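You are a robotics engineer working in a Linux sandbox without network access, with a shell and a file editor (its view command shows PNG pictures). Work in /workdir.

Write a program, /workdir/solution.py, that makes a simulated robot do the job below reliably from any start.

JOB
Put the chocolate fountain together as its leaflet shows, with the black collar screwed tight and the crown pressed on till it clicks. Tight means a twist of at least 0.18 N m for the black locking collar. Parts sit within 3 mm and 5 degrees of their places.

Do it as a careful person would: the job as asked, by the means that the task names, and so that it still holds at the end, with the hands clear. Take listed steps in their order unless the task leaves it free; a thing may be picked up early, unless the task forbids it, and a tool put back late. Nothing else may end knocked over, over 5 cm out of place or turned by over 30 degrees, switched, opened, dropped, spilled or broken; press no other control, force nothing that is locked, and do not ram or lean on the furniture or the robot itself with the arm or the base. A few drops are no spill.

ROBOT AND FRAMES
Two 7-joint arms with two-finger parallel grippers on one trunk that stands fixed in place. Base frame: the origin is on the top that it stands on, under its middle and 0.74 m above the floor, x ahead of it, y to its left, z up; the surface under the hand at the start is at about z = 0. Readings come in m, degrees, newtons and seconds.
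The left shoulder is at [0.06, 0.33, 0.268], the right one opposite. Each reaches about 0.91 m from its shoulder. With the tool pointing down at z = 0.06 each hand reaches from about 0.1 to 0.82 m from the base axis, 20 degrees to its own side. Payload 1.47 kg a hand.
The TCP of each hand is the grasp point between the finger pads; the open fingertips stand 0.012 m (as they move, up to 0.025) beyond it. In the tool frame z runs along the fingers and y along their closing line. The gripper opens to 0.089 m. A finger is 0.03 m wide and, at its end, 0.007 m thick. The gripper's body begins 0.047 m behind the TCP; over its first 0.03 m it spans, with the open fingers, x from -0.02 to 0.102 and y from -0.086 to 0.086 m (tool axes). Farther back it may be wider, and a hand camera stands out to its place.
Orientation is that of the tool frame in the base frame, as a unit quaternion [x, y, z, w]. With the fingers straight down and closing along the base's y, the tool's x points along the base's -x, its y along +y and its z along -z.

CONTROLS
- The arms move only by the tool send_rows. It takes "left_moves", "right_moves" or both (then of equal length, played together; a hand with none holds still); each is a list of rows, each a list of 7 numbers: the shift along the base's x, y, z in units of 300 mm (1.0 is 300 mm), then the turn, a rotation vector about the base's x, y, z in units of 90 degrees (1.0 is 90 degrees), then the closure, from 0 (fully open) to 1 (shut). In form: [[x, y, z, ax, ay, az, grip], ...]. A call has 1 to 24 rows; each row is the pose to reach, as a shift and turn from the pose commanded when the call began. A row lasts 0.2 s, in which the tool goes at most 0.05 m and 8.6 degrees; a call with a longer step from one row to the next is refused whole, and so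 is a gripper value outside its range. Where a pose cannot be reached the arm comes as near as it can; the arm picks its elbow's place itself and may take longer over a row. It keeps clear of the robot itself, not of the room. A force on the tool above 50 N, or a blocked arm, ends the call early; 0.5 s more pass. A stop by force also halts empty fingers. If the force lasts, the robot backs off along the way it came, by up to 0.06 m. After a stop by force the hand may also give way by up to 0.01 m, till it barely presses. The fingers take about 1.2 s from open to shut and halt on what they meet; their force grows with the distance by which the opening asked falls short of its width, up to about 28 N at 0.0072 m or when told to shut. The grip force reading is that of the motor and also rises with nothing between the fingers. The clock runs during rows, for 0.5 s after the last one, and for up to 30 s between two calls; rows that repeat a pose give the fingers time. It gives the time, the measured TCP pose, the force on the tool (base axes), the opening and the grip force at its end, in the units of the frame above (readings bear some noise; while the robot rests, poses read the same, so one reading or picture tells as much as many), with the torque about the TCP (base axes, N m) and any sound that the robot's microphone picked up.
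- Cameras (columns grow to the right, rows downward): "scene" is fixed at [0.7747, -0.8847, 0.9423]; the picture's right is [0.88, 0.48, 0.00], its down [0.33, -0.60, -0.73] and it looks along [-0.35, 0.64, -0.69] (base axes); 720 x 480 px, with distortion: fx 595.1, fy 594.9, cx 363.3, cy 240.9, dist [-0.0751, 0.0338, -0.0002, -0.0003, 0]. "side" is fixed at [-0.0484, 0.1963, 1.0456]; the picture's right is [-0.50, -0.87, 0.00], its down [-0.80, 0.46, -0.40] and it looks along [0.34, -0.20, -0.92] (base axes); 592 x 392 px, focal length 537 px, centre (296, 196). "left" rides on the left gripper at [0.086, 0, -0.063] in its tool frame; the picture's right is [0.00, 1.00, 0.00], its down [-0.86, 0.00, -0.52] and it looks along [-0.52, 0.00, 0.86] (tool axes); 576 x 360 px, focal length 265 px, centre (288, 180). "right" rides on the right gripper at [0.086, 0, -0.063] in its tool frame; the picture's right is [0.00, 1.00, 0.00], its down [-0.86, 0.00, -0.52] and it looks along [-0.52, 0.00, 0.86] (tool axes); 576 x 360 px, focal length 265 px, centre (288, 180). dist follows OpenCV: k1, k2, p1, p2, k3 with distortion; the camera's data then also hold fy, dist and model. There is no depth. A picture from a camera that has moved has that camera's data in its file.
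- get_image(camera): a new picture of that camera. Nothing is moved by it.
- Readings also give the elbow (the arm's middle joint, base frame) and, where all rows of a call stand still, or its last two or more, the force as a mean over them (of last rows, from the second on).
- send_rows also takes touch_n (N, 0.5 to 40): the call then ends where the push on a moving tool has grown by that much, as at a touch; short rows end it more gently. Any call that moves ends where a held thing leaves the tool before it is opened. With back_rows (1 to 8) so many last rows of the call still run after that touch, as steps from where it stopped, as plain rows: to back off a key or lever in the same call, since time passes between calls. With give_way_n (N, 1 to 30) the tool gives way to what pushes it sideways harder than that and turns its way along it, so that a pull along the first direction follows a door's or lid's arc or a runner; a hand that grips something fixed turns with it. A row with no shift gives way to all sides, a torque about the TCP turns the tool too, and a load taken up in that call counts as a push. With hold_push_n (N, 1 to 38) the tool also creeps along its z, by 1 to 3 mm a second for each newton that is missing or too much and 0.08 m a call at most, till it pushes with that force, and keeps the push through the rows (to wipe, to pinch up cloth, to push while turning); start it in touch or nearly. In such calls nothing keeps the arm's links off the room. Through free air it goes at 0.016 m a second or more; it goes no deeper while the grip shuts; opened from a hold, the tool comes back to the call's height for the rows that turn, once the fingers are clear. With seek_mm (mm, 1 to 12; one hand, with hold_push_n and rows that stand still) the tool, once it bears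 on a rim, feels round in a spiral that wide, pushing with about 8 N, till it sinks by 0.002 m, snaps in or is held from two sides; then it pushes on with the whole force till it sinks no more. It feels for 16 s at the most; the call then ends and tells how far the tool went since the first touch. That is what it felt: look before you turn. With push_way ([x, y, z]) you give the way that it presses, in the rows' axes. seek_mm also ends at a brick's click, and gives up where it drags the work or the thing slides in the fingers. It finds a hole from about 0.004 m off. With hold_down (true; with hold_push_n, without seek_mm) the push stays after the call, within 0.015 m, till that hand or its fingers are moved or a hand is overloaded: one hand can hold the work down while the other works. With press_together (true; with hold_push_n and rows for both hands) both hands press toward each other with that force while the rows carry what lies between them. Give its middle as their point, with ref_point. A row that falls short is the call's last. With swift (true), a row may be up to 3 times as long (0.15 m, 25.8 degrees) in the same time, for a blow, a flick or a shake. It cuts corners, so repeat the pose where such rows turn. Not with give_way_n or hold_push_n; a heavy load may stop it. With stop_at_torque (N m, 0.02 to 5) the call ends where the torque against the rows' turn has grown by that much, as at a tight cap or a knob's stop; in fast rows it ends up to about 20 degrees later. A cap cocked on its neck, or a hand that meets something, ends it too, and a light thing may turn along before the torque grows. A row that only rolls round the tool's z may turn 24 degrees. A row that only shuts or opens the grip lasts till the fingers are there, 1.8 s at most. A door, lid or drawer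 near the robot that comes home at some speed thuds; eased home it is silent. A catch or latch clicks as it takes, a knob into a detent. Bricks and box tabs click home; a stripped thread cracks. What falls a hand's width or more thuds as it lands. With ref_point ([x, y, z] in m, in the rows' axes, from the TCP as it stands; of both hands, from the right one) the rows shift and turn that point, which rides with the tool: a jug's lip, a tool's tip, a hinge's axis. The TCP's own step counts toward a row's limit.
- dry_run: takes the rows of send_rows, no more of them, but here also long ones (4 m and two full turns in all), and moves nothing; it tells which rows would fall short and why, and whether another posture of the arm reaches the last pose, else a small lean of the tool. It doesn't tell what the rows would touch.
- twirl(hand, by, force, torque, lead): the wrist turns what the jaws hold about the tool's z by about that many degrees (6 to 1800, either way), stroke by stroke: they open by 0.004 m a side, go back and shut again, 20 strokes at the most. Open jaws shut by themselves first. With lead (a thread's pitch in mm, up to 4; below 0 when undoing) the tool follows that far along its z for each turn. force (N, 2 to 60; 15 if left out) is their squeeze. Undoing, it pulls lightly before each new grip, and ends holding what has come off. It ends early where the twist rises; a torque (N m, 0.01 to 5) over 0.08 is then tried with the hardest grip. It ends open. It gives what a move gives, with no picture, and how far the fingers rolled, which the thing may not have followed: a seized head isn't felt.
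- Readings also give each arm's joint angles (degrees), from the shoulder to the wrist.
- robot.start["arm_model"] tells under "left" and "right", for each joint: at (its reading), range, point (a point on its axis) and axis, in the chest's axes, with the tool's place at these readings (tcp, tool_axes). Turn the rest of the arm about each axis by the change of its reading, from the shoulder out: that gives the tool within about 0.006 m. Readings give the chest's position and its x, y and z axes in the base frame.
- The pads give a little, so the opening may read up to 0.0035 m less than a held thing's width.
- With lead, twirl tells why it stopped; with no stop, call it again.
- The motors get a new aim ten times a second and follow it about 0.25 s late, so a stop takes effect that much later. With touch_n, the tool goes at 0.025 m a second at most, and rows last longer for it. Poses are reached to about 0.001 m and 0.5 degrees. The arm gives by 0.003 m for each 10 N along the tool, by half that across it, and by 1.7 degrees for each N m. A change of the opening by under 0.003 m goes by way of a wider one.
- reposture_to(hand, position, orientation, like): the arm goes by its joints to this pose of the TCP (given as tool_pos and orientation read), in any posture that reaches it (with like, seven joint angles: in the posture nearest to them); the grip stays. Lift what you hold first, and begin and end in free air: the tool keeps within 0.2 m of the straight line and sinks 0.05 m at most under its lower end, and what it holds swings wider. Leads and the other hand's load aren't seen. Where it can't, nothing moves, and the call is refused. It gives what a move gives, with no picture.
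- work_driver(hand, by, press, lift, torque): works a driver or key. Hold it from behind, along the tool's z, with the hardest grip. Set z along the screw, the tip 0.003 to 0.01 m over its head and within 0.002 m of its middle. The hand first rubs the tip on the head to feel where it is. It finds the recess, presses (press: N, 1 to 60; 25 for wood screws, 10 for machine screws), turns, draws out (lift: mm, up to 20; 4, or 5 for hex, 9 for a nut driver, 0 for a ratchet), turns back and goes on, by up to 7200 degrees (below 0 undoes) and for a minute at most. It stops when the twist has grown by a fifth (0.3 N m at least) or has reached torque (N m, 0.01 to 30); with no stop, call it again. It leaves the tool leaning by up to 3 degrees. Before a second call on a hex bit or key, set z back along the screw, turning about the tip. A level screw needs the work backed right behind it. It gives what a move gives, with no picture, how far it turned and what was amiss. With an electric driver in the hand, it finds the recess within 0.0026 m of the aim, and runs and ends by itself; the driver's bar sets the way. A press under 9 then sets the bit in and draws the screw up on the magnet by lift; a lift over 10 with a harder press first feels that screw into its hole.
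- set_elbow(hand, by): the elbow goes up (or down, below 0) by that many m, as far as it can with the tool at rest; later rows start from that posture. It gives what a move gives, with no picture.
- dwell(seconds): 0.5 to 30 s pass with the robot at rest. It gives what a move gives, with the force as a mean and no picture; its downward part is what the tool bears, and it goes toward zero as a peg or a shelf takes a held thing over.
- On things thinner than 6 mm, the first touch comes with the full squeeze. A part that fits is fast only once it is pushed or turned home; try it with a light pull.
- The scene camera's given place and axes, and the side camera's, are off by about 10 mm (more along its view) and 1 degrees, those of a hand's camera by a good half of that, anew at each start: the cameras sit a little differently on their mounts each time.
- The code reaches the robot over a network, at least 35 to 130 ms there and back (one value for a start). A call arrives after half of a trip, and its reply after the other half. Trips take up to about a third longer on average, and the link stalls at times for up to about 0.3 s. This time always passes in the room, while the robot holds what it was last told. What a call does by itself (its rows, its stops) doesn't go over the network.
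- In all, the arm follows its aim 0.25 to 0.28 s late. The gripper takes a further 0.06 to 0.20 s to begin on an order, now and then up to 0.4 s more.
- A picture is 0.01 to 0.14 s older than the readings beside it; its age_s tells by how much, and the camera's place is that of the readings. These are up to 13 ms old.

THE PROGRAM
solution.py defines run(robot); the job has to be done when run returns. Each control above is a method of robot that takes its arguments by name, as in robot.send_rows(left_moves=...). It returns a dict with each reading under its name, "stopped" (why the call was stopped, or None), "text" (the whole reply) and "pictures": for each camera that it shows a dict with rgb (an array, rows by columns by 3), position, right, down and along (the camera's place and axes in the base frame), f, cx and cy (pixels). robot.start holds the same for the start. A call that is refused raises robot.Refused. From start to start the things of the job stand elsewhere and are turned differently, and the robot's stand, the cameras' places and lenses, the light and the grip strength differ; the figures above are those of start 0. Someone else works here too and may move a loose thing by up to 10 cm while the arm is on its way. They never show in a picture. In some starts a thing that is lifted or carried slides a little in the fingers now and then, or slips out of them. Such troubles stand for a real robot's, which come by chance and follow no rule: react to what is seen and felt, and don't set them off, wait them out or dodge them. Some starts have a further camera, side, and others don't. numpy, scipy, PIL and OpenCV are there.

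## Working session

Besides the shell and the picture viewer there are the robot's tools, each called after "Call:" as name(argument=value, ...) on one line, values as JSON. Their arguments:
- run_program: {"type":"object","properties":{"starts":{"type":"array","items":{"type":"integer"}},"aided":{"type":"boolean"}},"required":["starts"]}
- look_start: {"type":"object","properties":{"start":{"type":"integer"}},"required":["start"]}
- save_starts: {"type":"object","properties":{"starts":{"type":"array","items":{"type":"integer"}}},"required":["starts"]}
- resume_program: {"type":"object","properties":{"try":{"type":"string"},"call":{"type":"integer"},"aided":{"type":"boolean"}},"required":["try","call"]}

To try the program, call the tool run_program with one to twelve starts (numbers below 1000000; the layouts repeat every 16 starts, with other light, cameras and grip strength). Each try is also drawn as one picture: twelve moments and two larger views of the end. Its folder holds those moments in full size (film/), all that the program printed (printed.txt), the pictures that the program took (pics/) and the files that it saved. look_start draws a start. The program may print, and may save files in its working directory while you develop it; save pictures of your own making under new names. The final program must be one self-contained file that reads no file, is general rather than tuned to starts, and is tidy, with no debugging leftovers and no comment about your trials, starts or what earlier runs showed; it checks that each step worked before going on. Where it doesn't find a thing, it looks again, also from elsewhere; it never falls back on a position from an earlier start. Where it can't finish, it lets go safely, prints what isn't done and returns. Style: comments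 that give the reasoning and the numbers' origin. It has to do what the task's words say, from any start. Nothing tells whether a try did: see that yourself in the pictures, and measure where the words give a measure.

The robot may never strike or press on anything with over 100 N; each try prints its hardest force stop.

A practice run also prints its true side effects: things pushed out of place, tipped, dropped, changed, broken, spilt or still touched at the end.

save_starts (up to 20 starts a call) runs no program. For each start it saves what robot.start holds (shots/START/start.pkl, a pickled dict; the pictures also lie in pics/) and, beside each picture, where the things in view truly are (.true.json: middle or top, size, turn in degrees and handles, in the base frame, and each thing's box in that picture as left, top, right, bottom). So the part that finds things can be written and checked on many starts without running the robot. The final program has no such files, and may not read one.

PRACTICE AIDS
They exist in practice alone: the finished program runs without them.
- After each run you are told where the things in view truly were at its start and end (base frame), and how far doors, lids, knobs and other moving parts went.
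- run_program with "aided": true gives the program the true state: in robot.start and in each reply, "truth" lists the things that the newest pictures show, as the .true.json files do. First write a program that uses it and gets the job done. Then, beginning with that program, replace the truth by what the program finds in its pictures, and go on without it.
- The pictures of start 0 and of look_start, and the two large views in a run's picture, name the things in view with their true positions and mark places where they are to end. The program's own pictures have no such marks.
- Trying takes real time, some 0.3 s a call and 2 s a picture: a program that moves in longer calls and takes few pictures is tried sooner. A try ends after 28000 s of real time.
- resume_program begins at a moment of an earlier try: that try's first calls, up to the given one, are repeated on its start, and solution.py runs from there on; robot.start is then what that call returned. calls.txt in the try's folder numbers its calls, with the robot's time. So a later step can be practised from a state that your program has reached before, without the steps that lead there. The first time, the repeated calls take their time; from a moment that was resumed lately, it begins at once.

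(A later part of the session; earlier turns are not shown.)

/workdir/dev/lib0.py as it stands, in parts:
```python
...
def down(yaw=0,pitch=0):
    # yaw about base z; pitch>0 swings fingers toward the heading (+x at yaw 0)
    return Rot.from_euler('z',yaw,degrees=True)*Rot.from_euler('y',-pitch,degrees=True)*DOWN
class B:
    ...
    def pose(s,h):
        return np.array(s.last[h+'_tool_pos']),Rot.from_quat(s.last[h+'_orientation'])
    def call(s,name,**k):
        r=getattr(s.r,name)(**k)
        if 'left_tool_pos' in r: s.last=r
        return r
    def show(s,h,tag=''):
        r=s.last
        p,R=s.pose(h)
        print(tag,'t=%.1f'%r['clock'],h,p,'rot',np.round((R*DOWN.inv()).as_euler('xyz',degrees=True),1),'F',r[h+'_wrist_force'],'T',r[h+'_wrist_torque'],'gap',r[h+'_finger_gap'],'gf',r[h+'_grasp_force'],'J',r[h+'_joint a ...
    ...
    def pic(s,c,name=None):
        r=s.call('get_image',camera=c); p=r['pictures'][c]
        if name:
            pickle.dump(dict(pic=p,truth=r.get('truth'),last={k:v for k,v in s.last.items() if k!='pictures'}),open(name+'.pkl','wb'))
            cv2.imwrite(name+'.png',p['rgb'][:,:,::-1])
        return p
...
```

View /workdir/dev/v.png

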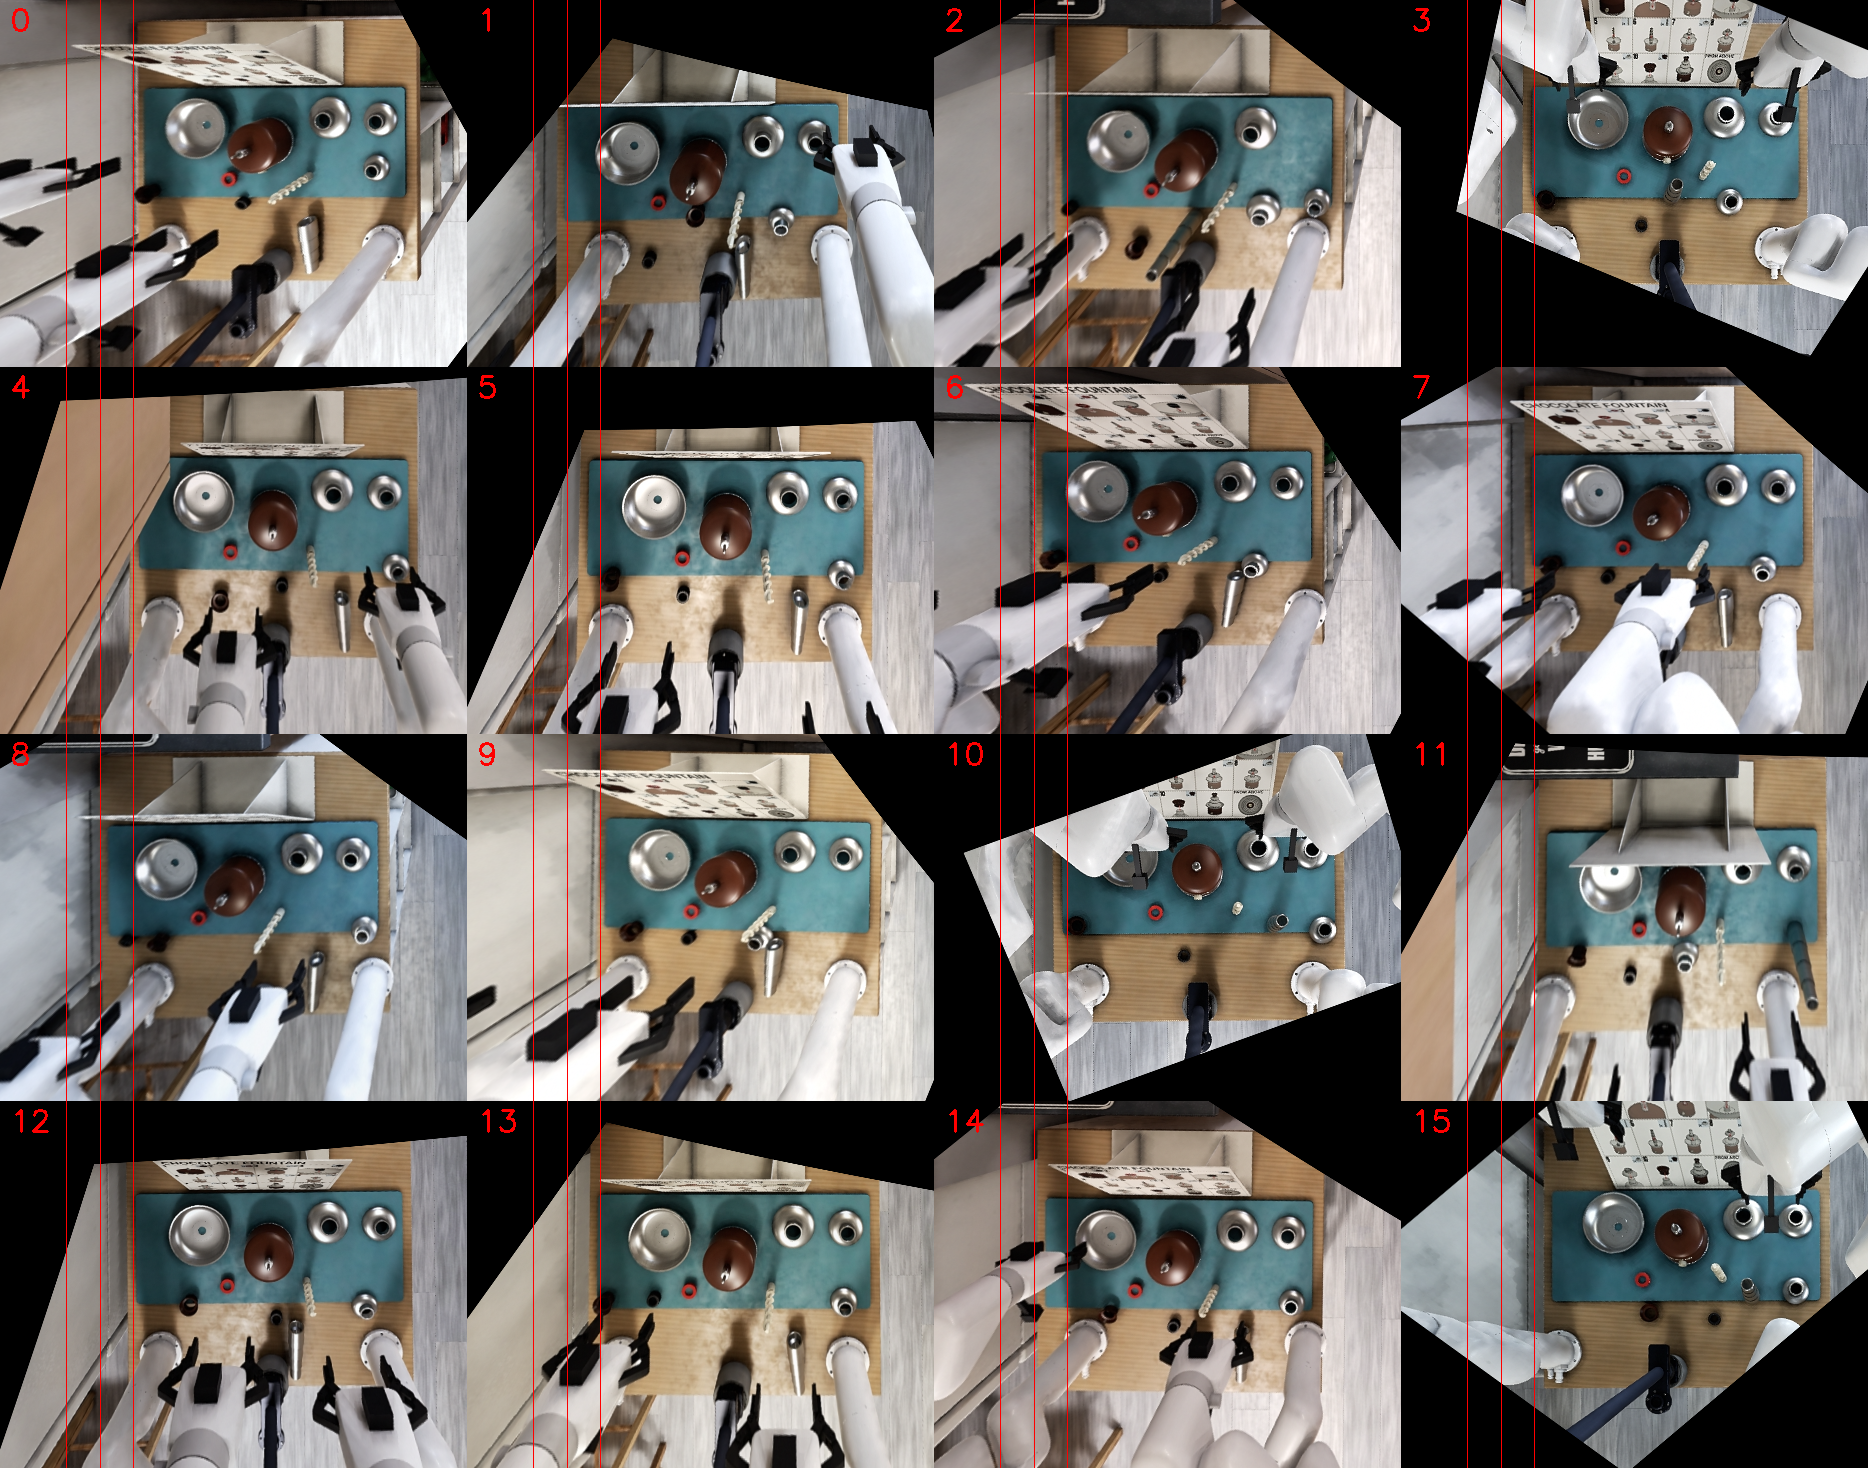

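```bash
cd /workdir; cat > dev/kin.py <<'E'
import numpy as np
from scipy.spatial.transform import Rotation as Rot
UPPER=np.array([0.0525,0,0.293]); FORE=np.array([-0.0775,0,0.3425]); WRIST=np.array([-0.076,0,0.2468])
SHOULDER=np.array([0.06,-0.33,0.268])
LOW=np.array([-175,-116,-175,-3,-175,-95,-175.]); HIGH=np.array([175,118,175,181,175,178,175.])
FLIP=np.diag([-1.,-1,1]); MIRROR={'right':np.ones(3),'left':np.array([1.,-1,1])}
def rz(a):
    a=np.radians(a);c,s=np.cos(a),np.sin(a);o=np.zeros_like(c)
    return np.stack([c,-s,o,s,c,o,o,o,o+1],-1).reshape(np.shape(a)+(3,3))
def ry(a):
    a=np.radians(a);c,s=np.cos(a),np.sin(a);o=np.zeros_like(c)
    return np.stack([c,o,s,o,o+1,o,-s,o,c],-1).reshape(np.shape(a)+(3,3))
def chain(q):
    q=np.asarray(q,float);R=[rz(q[...,0])]
    for j in range(1,7): R.append(R[-1]@(ry if j%2 else rz)(q[...,j]))
    S=np.broadcast_to(SHOULDER,q.shape[:-1]+(3,));E=S+R[2]@UPPER;W=E+R[3]@FORE;T=W+R[5]@WRIST
    return R,[S,S,S,E,W,W,T]
def fk(h,q):
    R,O=chain(q);m=MIRROR[h]
    return O[6]*m,(R[6]@FLIP)*m*m[:,None]
def ik(h,p,R,q7=np.arange(-171,172,3.)):
    m=MIRROR[h];p=np.asarray(p)*m;R=R*m*m[:,None]
    R6=R@FLIP@rz(-q7);v=p-R6@WRIST-SHOULDER;y6=R6[:,:,1]
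    la,lb=np.linalg.norm(UPPER),np.linalg.norm(FORE)
    with np.errstate(invalid='ignore',divide='ignore'):
        q4=np.degrees(np.arccos(((v*v).sum(1)-la*la-lb*lb)/(2*la*lb))+np.arctan2(UPPER[0],UPPER[2])-np.arctan2(FORE[0],FORE[2]))
        v4=ry(-q4)@UPPER+FORE
        u=v-(v*y6).sum(1)[:,None]*y6;lu=np.linalg.norm(u,axis=1);u/=lu[:,None];w=np.cross(y6,u)
        c=v4[:,2]/lu;out=[]
        for sg in(1,-1):
            z4=c[:,None]*u+sg*np.sqrt(1-c*c)[:,None]*w;x4=(v-v4[:,2:]*z4)/v4[:,:1]
            R4=np.stack([x4,np.cross(z4,x4),z4],-1);R3=R4@ry(-q4);D=R4.transpose(0,2,1)@R6
            q5=np.arctan2(-D[:,0,1],D[:,1,1]);q6=np.arctan2(-D[:,2,0],D[:,2,2])
            for s in(1,-1):
                a=np.degrees([np.arctan2(s*R3[:,1,2],s*R3[:,0,2]),s*np.arccos(R3[:,2,2]),np.arctan2(s*R3[:,2,1],-s*R3[:,2,0]),q5,q6])
                out.append(np.stack([a[0],a[1],a[2],q4,a[3],a[4],q7],1))
        Q=np.concatenate(out)
        return Q[((Q>LOW)&(Q<HIGH)).all(1)]
def jac(h,q):
    R,O=chain(q);T=O[6]
    A=[R[j][:,1 if j%2 else 2] for j in range(7)]
    return np.array([np.r_[np.cross(A[j],T-O[j]),A[j]] for j in range(7)]).T
def follow(h,q,p,R,n=20,w=np.ones(7)):
    m=MIRROR[h];p=np.asarray(p)*m;R=R*m*m[:,None];q=np.array(q,float);out=[]
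    p0,R0=fk('right',q);rv=Rot.from_matrix(R@R0.T).as_rotvec()
    for i in range(1,n+1):
        pt=p0+(p-p0)*i/n;Rt=Rot.from_rotvec(rv*i/n).as_matrix()@R0
        for it in range(3):
            a,B=fk('right',q);e=np.r_[pt-a,Rot.from_matrix(Rt@B.T).as_rotvec()]
            q=q+np.degrees(w*(np.linalg.pinv(jac(h,q)*w)@e))
        out.append(q)
    return np.array(out)
if __name__=='__main__':
    np.set_printoptions(precision=2,suppress=True,linewidth=160)
    Q=np.array([[63.3,-32.4,-24.6,118.6,-12.9,91.4,-138.1],[62.6,-1.2,-35.1,116.6,-11.6,49.2,-146.1],[64.8,10.9,-29.0,103.8,-7.3,52.0,-139.4],[66.5,27.8,-26.6,80.9,0,60.8,-136.1],[-0.7,48,70.6,88,-64.3,72.8,-100.5],[-27,41.2,79.7,110.5,-63.2,62.9,-102.6],[-53.6,39.9,92.1,124.6,-63.5,58.1,-109.5]])
    for a,b in zip(Q,Q[1:]):
        p,R=fk('right',b);print(p*1000,b,follow('right',a,p,R)[-1])
    a=[62.7, -13.2, -33.5, 119.5, -7.6, 71.8, -147.6];b=[53.7, -22.1, -26.9, 124.3, -10.4, 75.7, -149.1];p,R=fk('left',b);print(p*1000,b,follow('left',a,p,R)[-1])
    S=ik('left',p,R);print(len(S),np.abs(fk('left',S)[0]-p).max(),np.abs(fk('left',S)[1]-R).max())
E
python3 dev/kin.py
```

```text
[ 541.94 -110.15  267.56] [  62.6   -1.2  -35.1  116.6  -11.6   49.2 -146.1] [  64.36   -1.23  -36.85  116.6   -11.66   49.21 -146.06]
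[540.59  -1.24 266.81] [  64.8   10.9  -29.   103.8   -7.3   52.  -139.4] [  66.43   11.08  -30.79  103.81   -6.79   51.96 -139.74]
[540.64 111.71 266.65] [  66.5   27.8  -26.6   80.9    0.    60.8 -136.1] [  65.3    27.53  -24.95   80.9    -0.97   60.81 -135.55]
[526.18 110.6  197.22] [  -0.7   48.    70.6   88.   -64.3   72.8 -100.5] [  68.83   27.97  -26.59   92.45   -1.1    49.29 -132.88]
[522.72  -2.73 175.91] [ -27.    41.2   79.7  110.5  -63.2   62.9 -102.6] [ -27.05   41.42   79.87  110.48  -63.41   63.09 -102.51]
[ 520.07 -109.41  174.37] [ -53.6   39.9   92.1  124.6  -63.5   58.1 -109.5] [ -53.61   39.84   92.08  124.61  -63.45   58.05 -109.53]
[413.3  190.33 300.53] [53.7, -22.1, -26.9, 124.3, -10.4, 75.7, -149.1] [  59.94  -23.43  -31.89  124.19  -12.78   76.23 -146.91]
146 5.551115123125783e-16 1.8904149079457255e-15
```

```bash
cd /workdir; sed -n '1,/^if __name__/p' dev/kin.py | head -n -1 > dev/kinlib.py; cat > dev/plan0.py <<'E'
LINKS={0:[((0,0,-.10),(0,0,0),.048),((0,0,0),(0,.03,0),.05)],
 1:[((0,.02,0),(0,.085,0),.047),((0,.085,0),(0,.08,.13),.042),((0,.08,.13),(0,0,.15),.047),((0,0,.15),(0,0,.19),.047)],
 2:[((0,0,.19),(.03,0,.27),.047),((.0525,.015,.293),(.0525,-.02,.293),.047)],
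 3:[((0,-.02,0),(0,-.078,0),.045),((0,-.078,0),(-.0775,-.075,.107),.04),((-.0775,-.075,.107),(-.0775,0,.117),.044),((-.0775,0,.117),(-.0775,0,.177),.044)],
 4:[((0,0,-.165),(0,0,-.115),.044),((0,-.01,-.115),(0,-.065,-.065),.03),((0,-.065,-.065),(0,-.06,0),.035),((0,-.055,0),(0,0,0),.042)],
 5:[((0,.01,0),(-.076,0,0),.047),((-.076,0,0),(-.076,0,.1),.044)],
 6:[((0,0,-.13),(0,0,-.09),.048),((0,-.06,-.06),(0,.06,-.06),.026),((-.04,0,-.1),(-.086,0,-.063),.025),((0,-.048,-.03),(0,-.048,0),.016),((0,.048,-.03),(0,.048,0),.016),((.05,0,-.1),(.05,0,-.09),.03)]}
SPH=[(l,c,r) for l,cs in LINKS.items() for a,b,r in cs for c in np.linspace(a,b,int(np.linalg.norm(np.subtract(a,b))/r)+2)]
SL=np.array([s[0] for s in SPH]);SC=np.array([s[1] for s in SPH]);SR=np.array([s[2] for s in SPH])
def spheres(h,Q):
    R,O=chain(Q)
    return np.concatenate([O[l][...,None,:]+SC[SL==l]@np.swapaxes(R[l],-1,-2) for l in range(7)],-2)*MIRROR[h]
def seg(X,a,b):
    a=np.array(a,float);d=np.array(b)-a;t=np.clip((X-a)@d/(d@d),0,1);return np.linalg.norm(X-a-t[...,None]*d,axis=-1)
def cyl(X,c,r,top):
    a=np.hypot(X[...,0]-c[0],X[...,1]-c[1])-r;b=X[...,2]-top
    return np.where((a>0)&(b>0),np.hypot(a,b),np.maximum(a,b))
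class P(B):
    wall=0.5; things=[]; board=np.array([.375,0])
    def q(s,h): return np.array(s.last[h+'_joint angles'])
    def clear(s,h,Q):
        X=spheres(h,Q);o='left' if h=='right' else 'right'
        d=np.minimum(s.wall-X[...,1],X[...,2]-.009)
        d=np.minimum(d,seg(X,(0,0,0),(0,0,.03))-.05);d=np.minimum(d,seg(X,(.02,0,.07),(-.09,0,.07))-.035);d=np.minimum(d,seg(X,(-.01,0,.07),(-.2,0,.8))-.025)
        for y in(-.33,.33): d=np.minimum(d,np.where(SL>2,cyl(X,(.06,y),.05,.27),1))
        for c,r,t in s.things: d=np.minimum(d,cyl(X,c,r,t))
        lf=np.maximum(np.maximum(-(X[...,0]-s.board[0]-.17)*.93+X[...,2]*.37,X[...,2]-.27),np.abs(X[...,1]-s.board[1])-.22);d=np.minimum(d,lf)
        Y=spheres(o,s.q(o));d=np.minimum(d,(np.linalg.norm(X[...,None,:]-Y,axis=-1)-SR).min(-1)-.02)
        d=(d-SR).min(-1)
        A,Bb=SL>=5,SL<=1
        return np.minimum(d,(np.linalg.norm(X[...,A,None,:]-X[...,None,Bb,:],axis=-1)-SR[A,None]-SR[Bb]).min((-1,-2)))
    def posture(s,h,p,R,q0=None):
        Q=ik(h,p,R.as_matrix());q0=s.q(h) if q0 is None else q0
        if not len(Q): return None
        c=s.clear(h,Q);lim=np.minimum(Q-LOW,HIGH-Q).min(1)
        cost=np.linalg.norm((Q-q0)*[1,1,1,1,.7,.7,.4],axis=1)+4000*np.maximum(0,.04-c)+5*np.maximum(0,15-lim)+1e4*(c<.004)
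        i=cost.argmin();return Q[i] if c[i]>=.004 else None
    def free(s,h,a,b,m):
        return s.clear(h,np.linspace(a,b,int(np.abs(a-b).max()/3)+2)).min()>=m
    def path(s,h,b):
        a=s.q(h);m=min(.02,s.clear(h,a)-.002,s.clear(h,b)-.002)
        if s.free(h,a,b,m): return [a,b]
        rng=np.random.default_rng(0)
        for sd in (10,20,40,60):
            V=np.clip(a+(b-a)*rng.random((60,1))+rng.normal(0,sd,(60,7)),LOW+3,HIGH-3);V=V[s.clear(h,V)>m]
            for v in sorted(V,key=lambda v:np.linalg.norm(v-a)+np.linalg.norm(v-b)):
                if s.free(h,a,v,m) and s.free(h,v,b,m): return [a,v,b]
    def goq(s,h,b,step=45):
        path=s.path(h,b)
        if path is None: print('no path');return False
        for a,b in zip(path,path[1:]):
            for q in np.linspace(a,b,int(np.abs(a-b).max()/step)+2)[1:]:
                p,R=fk(h,q);t=s.last['clock']
                r=s.call('reposture_to',hand=h,position=p.tolist(),orientation=Rot.from_matrix(R).as_quat().tolist(),like=q.tolist())
                print('  rep dt %.1f'%(r['clock']-t),np.round(s.q(h)-q,1),np.round((s.pose(h)[0]-p)*1000,1),r['stopped'])
                if r['stopped']: print(r['text']);return False
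        return True
    def go(s,h,p,R):
        q=s.posture(h,p,R)
        if q is None: print('no posture',h,p);return False
        return s.goq(h,q)
    def lookat(s,h,target,dist,elev,az,roll=0):
        # camera at dist from target, elev degrees above the horizon, heading az; roll 0 = fingers ahead/up
        R=down(az,90-elev-31.15);al=R.apply([-.5173,0,.8558]);R=Rot.from_rotvec(al*np.radians(roll))*R
        return np.array(target)-al*dist-R.apply([.086,0,-.063]),R
def from_truth(b):
    T={t['name'].split()[-1] if 'tier' not in t['name'] else t['name'].split()[0]:t for t in b.r.start['truth']['things']} if isinstance(b.r.start['truth'],dict) else {t['name'].split()[-1] if 'tier' not in t['name'] else t['name'].split()[0]:t for t in b.r.start['truth']}
    b.board=np.array(T['board']['centre'][:2]);b.wall=b.board[1]+.49
    b.things=[(t['centre'],max(t['size'][0]/2,t['size'][2]/2*(t['tilt']>45)),t['foot_top_z'][1]) for n,t in T.items() if n not in('board','leaflet')]
    return T
E
cat > dev/e2.py <<'E'
def run(robot):
    b=P(robot);T=from_truth(b)
    b.go('left',[0.36,0.30,0.36],down(0)); b.show('left'); print(b.last['text'])
    h='right'
    for name,z,views in [('base',.11,[(.14,25,40),(.12,60,60),(.12,88,90),(.14,8,60)]),('ring',.02,[(.13,60,70),(.13,85,90),(.2,30,110)]),('auger',.07,[(.16,25,100),(.2,15,130),(.17,88,90)]),
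        ('large',.025,[(.15,60,40),(.15,88,40),(.2,20,30)]),('medium',.025,[(.14,60,40),(.14,88,40),(.2,20,0)]),('small',.025,[(.13,60,40),(.13,88,40),(.18,22,60)]),
        ('collar',.012,[(.13,60,80),(.13,88,80),(.2,30,100)]),('tower',.02,[(.17,88,90),(.17,88,180),(.2,35,170)]),('basin',.025,[(.2,60,70),(.2,88,70),(.26,35,100)])]:
        for i,(d,el,az) in enumerate(views):
            c=T[name]['centre'][:2]+[z]
            ok=False
            for dd in (0,.03,.06,.1):
              for roll in (0,180):
                for da in (0,20,-20,45,-45):
                    p,R=b.lookat(h,c,d+dd,el,az+da,roll)
                    q=b.posture(h,p,R)
                    if q is not None and b.clear(h,q)>.012 and b.path(h,q) is not None: ok=True;break
                if ok:break
              if ok:break
            print(name,i,ok,dd,roll,da)
            if ok and b.goq(h,q): b.pic(h,'%s%d'%(name,i))
E
cat dev/lib0.py dev/kinlib.py dev/plan0.py dev/e2.py > solution.py
```

```text
(no output)
```

Call:
run_program(starts=[0], aided=true)

```text
start 0: the program crashed; ended at 42 s after 30 calls; force stops 0; side effects: none; picture: runs/003_start0/film.png
truly, at the start (base frame, m): red sealing ring middle [0.27, 0.127, 0.019], turned -90.0 degrees; steel chocolate basin middle [0.43, 0.202, 0.026], turned -90.0 degrees; cream auger middle [0.275, -0.108, 0.073], turned -90.0 degrees; stepped steel tower middle [0.075, -0.118, 0.021], turned 91.0 degrees; large steel tier middle [0.45, -0.173, 0.025], turned -90.0 degrees; medium steel tier middle [0.445, -0.326, 0.024], turned -90.0 degrees; small steel tier middle [0.3, -0.313, 0.023], turned -90.0 degrees; black locking collar middle [0.195, 0.092, 0.012], turned 161.0 degrees; brown crown cup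 middle [0.231, 0.368, 0.021], turned -109.0 degrees; chocolate fountain base middle [0.38, 0.002, 0.069], turned -90.0 degrees; chocolate fountain leaflet middle [0.644, 0.002, 0.133], turned -90.0 degrees; teal fountain board middle [0.375, 0.002, 0.011], turned -90.0 degrees
truly, at the end (base frame, m): red sealing ring middle [0.27, 0.127, 0.019], turned -90.0 degrees; steel chocolate basin middle [0.43, 0.202, 0.026], turned -90.0 degrees; cream auger middle [0.275, -0.108, 0.073], turned -90.0 degrees; stepped steel tower middle [0.075, -0.118, 0.021], turned 91.0 degrees; large steel tier middle [0.45, -0.173, 0.025], turned -90.0 degrees; medium steel tier middle [0.445, -0.326, 0.024], turned -90.0 degrees; small steel tier middle [0.3, -0.313, 0.023], turned -90.0 degrees; black locking collar middle [0.195, 0.092, 0.012], turned 161.0 degrees; brown crown cup middle [0.231, 0.368, 0.021], turned -109.0 degrees; chocolate fountain base middle [0.38, 0.002, 0.069], turned -90.0 degrees; teal fountain board middle [0.375, 0.002, 0.011], turned -90.0 degrees; white baking board middle [0.205, 0.002, -0.184], turned -90.0 degrees; chocolate fountain leaflet middle [0.644, 0.002, 0.133], turned -90.0 degrees
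ght_wrist_force: [0.9, -0.4, -1.5]
right_wrist_torque: [0.01, 0.03, 0.03]
right_finger_gap: 0.0888
right_grasp_force: 0.0
right_joint angles: [63.3, -32.5, -24.5, 118.6, -12.9, 91.4, -138.0]
right_elbow: [0.0276, -0.4425, 0.5412]
chest position: [-0.0, 0.0, 0.268]
chest axes: [[1.0, 0.0, 0.0], [0.0, 1.0, 0.0], [0.0, 0.0, 1.0]]
base 0 True 0 0 20
  rep dt 1.9 [-1.7  1.   1.4  0.   1.3 -0.5 -0.9] [ 0.1 -0.1 -0.1] None
  rep dt 1.6 [-0.   0.3  0.1 -0.1  1.1 -0.  -1. ] [0.3 0.4 0.2] None
base 1 True 0.03 0 0
  rep dt 2.6 [-0.6  0.5  0.2  0.3  0.5 -0.5 -0.5] [ 0.1 -0.5  0.1] None
  rep dt 1.4 [-0.2  0.4 -0.   0.3  0.1 -0.4 -0.1] [-0.4  0.2 -0.2] None
base 2 True 0.03 0 -20
  rep dt 2.6 [-0.8  1.7 -0.2  0.2  1.6 -1.1 -1.1] [-0.1  0.1  0.7] None
  rep dt 1.5 [-2.9  2.5  1.   0.5  2.5 -1.6 -1.9] [ 0.8 -0.2 -0.1] None
  rep dt 1.7 [-4.6  1.7  3.5 -0.1  1.7 -0.4 -1.3] [-0.5  0.1  0.3] None
  rep dt 1.7 [-0.7  0.4  0.5 -0.2  0.5  0.  -0.2] [0.5 0.2 0.1] None
  rep dt 1.6 [ 1.4  0.4 -1.6  0.   0.3 -0.1 -0.3] [ 0.5 -0.1  0.4] None
  rep dt 1.7 [-1.5 -0.6  2.2 -0.2 -1.   0.1  0.7] [0.5 0.2 0.1] None
  rep dt 1.6 [-0.7 -0.5  1.1  0.2 -0.6 -0.3  0.7] [-0.   0.1 -0.6] None
base 3 True 0.03 0 20
  rep dt 3.0 [-2.8 -0.5  3.3 -0.1 -0.7 -0.1  0.6] [-1.   0.2  0.6] None
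  rep dt 1.3 [ 0.6  0.1 -0.8 -0.3 -0.3  0.4  0.2] [ 0.4 -0.1  0.6] None
  rep dt 1.3 [-3.   0.6  2.7  0.1  1.1  1.2 -0.7] [-0.5 -0.6  0. ] None
ring 0 True 0 0 0
  rep dt 1.8 [-3.7  0.3  3.6 -0.2  0.4  0.5 -0.1] [ 0.5 -0.6 -0.5] None
  rep dt 1.6 [-4.2 -0.1  4.4  0.1 -0.9 -0.4  0.8] [-0.2  0.2  0.1] None
  rep dt 1.5 [-0.5  0.   0.3 -0.1  0.1  0.  -0.2] [ 0.8 -0.1  0. ] None
ring 1 True 0 0 0
Traceback (most recent call last):
  File "solution.py", line 192, in run
    if ok and b.goq(h,q): b.pic(h,'%s%d'%(name,i))
              ~~~~~^^^^^
  File "solution.py", line 156, in goq
    r=s.call('reposture_to',hand=h,position=p.tolist(),orientation=Rot.from_matrix(R).as_quat().tolist(),like=q.tolist())
  File "solution.py", line 19, in call
    r=getattr(s.r,name)(**k)
Refused: it found no way there; nothing moved
```

```bash
cd /workdir; python3 - <<'E'
s=open('dev/plan0.py').read()
s=s.replace("""                r=s.call('reposture_to',hand=h,position=p.tolist(),orientation=Rot.from_matrix(R).as_quat().tolist(),like=q.tolist())
                print('  rep dt %.1f'%(r['clock']-t),np.round(s.q(h)-q,1),np.round((s.pose(h)[0]-p)*1000,1),r['stopped'])
""","""                try: r=s.call('reposture_to',hand=h,position=p.tolist(),orientation=Rot.from_matrix(R).as_quat().tolist(),like=q.tolist())
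                except s.r.Refused as e:
                    p0,R0=s.pose(h)
                    print('REFUSED',e,s.q(h),np.round(q,1),p0,p,'clear',s.clear(h,q))
                    print(s.call('dry_run',**{h+'_moves':[list((p-p0)/.3)+list((Rot.from_matrix(R)*R0.inv()).as_rotvec(degrees=True)/90)+[0]]})['text']);return False
                if np.abs(s.q(h)-q).max()>5: print('  rep dt %.1f'%(r['clock']-t),np.round(q),np.round(s.q(h)-q,1),np.round((s.pose(h)[0]-p)*1000,1),r['stopped'])
""")
open('dev/plan0.py','w').write(s)
E
cat dev/lib0.py dev/kinlib.py dev/plan0.py dev/e2.py > solution.py
```

```text
(no output)
```

Call:
run_program(starts=[0], aided=true)

```text
start 0: the program ran to its end; ended at 164 s after 121 calls; force stops 0; side effects: none; picture: runs/004_start0/film.png
truly, at the start (base frame, m): red sealing ring middle [0.27, 0.127, 0.019], turned -90.0 degrees; steel chocolate basin middle [0.43, 0.202, 0.026], turned -90.0 degrees; cream auger middle [0.275, -0.108, 0.073], turned -90.0 degrees; stepped steel tower middle [0.075, -0.118, 0.021], turned 91.0 degrees; large steel tier middle [0.45, -0.173, 0.025], turned -90.0 degrees; medium steel tier middle [0.445, -0.326, 0.024], turned -90.0 degrees; small steel tier middle [0.3, -0.313, 0.023], turned -90.0 degrees; black locking collar middle [0.195, 0.092, 0.012], turned 161.0 degrees; brown crown cup middle [0.231, 0.368, 0.021], turned -109.0 degrees; chocolate fountain base middle [0.38, 0.002, 0.069], turned -90.0 degrees; chocolate fountain leaflet middle [0.644, 0.002, 0.133], turned -90.0 degrees; teal fountain board middle [0.375, 0.002, 0.011], turned -90.0 degrees
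truly, at the end (base frame, m): red sealing ring middle [0.27, 0.127, 0.019], turned -90.0 degrees; steel chocolate basin middle [0.43, 0.202, 0.026], turned -90.0 degrees; cream auger middle [0.275, -0.108, 0.073], turned -90.0 degrees; stepped steel tower middle [0.075, -0.118, 0.021], turned 91.0 degrees; large steel tier middle [0.45, -0.173, 0.025], turned -90.0 degrees; medium steel tier middle [0.445, -0.326, 0.024], turned -90.0 degrees; small steel tier middle [0.294, -0.249, 0.023], turned -91.0 degrees; black locking collar middle [0.195, 0.092, 0.012], turned 161.0 degrees; brown crown cup middle [0.231, 0.368, 0.021], turned -109.0 degrees; chocolate fountain base middle [0.38, 0.002, 0.069], turned -90.0 degrees; teal fountain board middle [0.375, 0.002, 0.011], turned -90.0 degrees; chocolate fountain leaflet middle [0.644, 0.002, 0.133], turned -90.0 degrees; white baking board middle [0.205, 0.002, -0.184], turned -90.0 degrees
  rep dt 1.6 [ 74.   9. -64. 120.   6.  83. -66.] [-5.4 -1.1  5.6 -0.2 -1.   0.1  1. ] [0.  0.6 0.2] None
 t=11.5 left [0.3601 0.2999 0.3597] rot [-0.1  0.1 -0. ] F [-0.5, -0.1, -0.1] T [-0.01, 0.0, 0.0] gap 0.0886 gf 0.0 J [98.8, 65.2, -138.5, 121.2, 40.1, 111.5, 136.2] stop None
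clock: 11.5
left_tool_pos: [0.3601, 0.2999, 0.3597]
left_orientation: [0.0, 1.0, -0.001, -0.001]
left_wrist_force: [-0.5, -0.1, -0.1]
left_wrist_torque: [-0.01, 0.0, 0.0]
left_finger_gap: 0.0886
left_grasp_force: 0.0
left_joint angles: [98.8, 65.2, -138.5, 121.2, 40.1, 111.5, 136.2]
left_elbow: [0.055, 0.0773, 0.4275]
right_tool_pos: [0.3486, -0.1787, 0.378]
right_orientation: [0.0, 1.0, 0.0, 0.0]
right_wrist_force: [0.9, -0.4, -1.5]
right_wrist_torque: [0.01, 0.03, 0.03]
right_finger_gap: 0.0888
right_grasp_force: 0.0
right_joint angles: [63.3, -32.4, -24.5, 118.6, -12.9, 91.4, -138.0]
right_elbow: [0.0276, -0.4425, 0.5412]
chest position: [-0.0, 0.0, 0.268]
chest axes: [[1.0, 0.0, 0.0], [0.0, 1.0, 0.0], [0.0, 0.0, 1.0]]
base 0 True 0 0 20
base 1 True 0.03 0 0
base 2 True 0.03 0 -20
  rep dt 1.6 [120.  -9. -67. 103. -23.  82. -27.] [-5.1  1.9  3.8 -0.   1.8 -0.5 -1.3] [ 0.2 -0.3 -0.1] None
base 3 True 0.03 0 20
ring 0 True 0 0 0
ring 1 True 0 0 20
ring 2 True 0 0 -45
auger 0 True 0 0 0
  rep dt 3.4 [ 10.  -1.  55. 151.   6. -27. 132.] [ 24.5   0.3 -24.3  -0.    0.7  -0.   -1. ] [ 0.  -0.2  0.2] None
  rep dt 1.8 [-21.   1.  79. 145. -16. -50. 106.] [ 51.6  -0.8 -51.9   0.1  -0.3  -0.5   1. ] [-0.2 -0.4  0.5] None
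auger 1 True 0 0 0
auger 2 True 0 0 -20
large 0 True 0 0 0
large 1 True 0 0 0
large 2 True 0 0 0
REFUSED it found no way there; nothing moved [-53.8 -45.   77.7 145.4  90.2  47.9  99.9] [-30.  -41.6  65.5 170.4 116.5  32.6  84. ] [ 0.4656 -0.1133  0.1527] [ 0.37946683 -0.21372235  0.09828165] clear 0.03200162711444522
every row is in reach
medium 0 True 0 0 0
medium 1 True 0 0 0
medium 2 True 0 0 0
small 0 True 0 0 0
small 1 True 0 0 0
small 2 True 0 0 0
collar 0 True 0 0 0
collar 1 True 0 0 -45
collar 2 True 0 0 0
tower 0 True 0 0 -45
tower 1 True 0 0 45
tower 2 True 0 0 0
  rep dt 1.4 [-163.   -4. -153.  144. -157.  -50. -144.] [ 6.4 -0.  -6.6 -0.1  0.3 -0.2 -0.1] [ 0.2 -0.1 -0.1] None
basin 0 True 0.06 0 20
basin 1 True 0 180 0
basin 2 True 0 0 0
```

```bash
cd /workdir; cat > dev/sheet.py <<'E'
import cv2,numpy as np,sys,glob,os
# sheet.py cols scale files...
cols=int(sys.argv[1]);k=float(sys.argv[2]);I=[]
for f in sys.argv[3:]:
    im=cv2.imread(f)
    if im is None: continue
    if im.shape[:2]==(360,576): im=im[::-1,::-1]
    im=cv2.resize(im,(int(576*k),int(360*k)),interpolation=cv2.INTER_CUBIC if k>=1 else cv2.INTER_AREA)
    cv2.putText(im,os.path.basename(f)[:-4],(5,18),0,.55,(0,255,255),1);I.append(im)
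while len(I)%cols: I.append(I[0]*0)
cv2.imwrite('dev/v.png',np.vstack([np.hstack(I[i:i+cols]) for i in range(0,len(I),cols)]))
E
cd runs/004_start0; cd ../..; R=runs/004_start0; python3 dev/sheet.py 3 1.1 $R/base?.png $R/ring?.png $R/auger?.png $R/collar[01].png
```

```text
(no output)
```

View /workdir/dev/v.png

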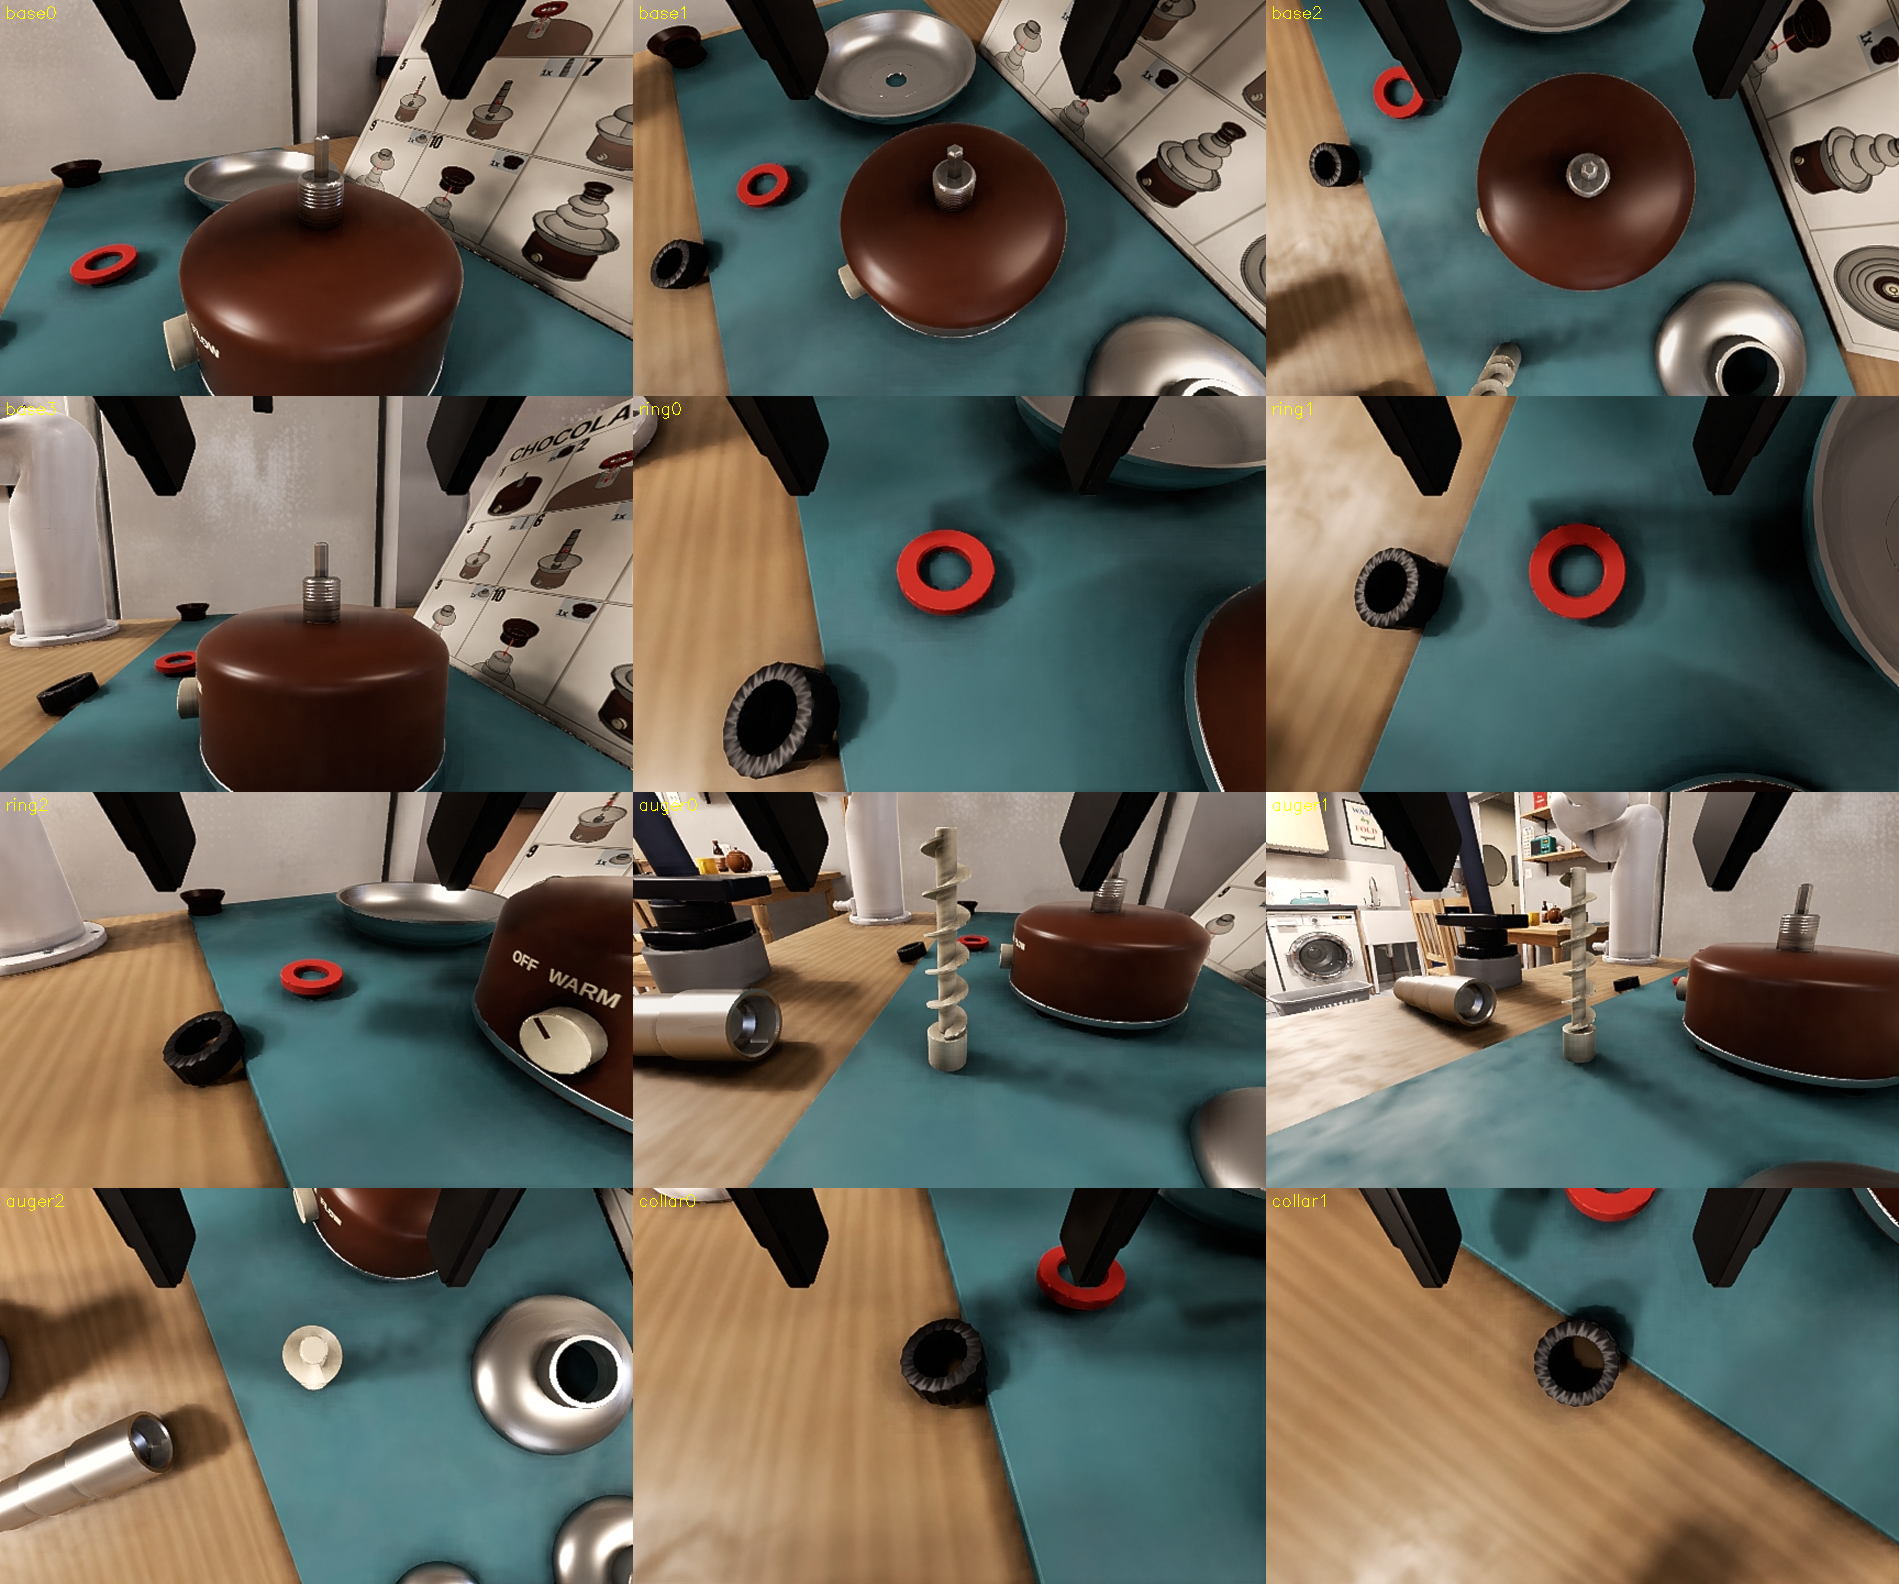

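```bash
cd /workdir; R=runs/004_start0; python3 dev/sheet.py 3 1.1 $R/large?.png $R/medium?.png $R/small[02].png $R/tower?.png $R/basin[12].png
```

```text
(no output)
```

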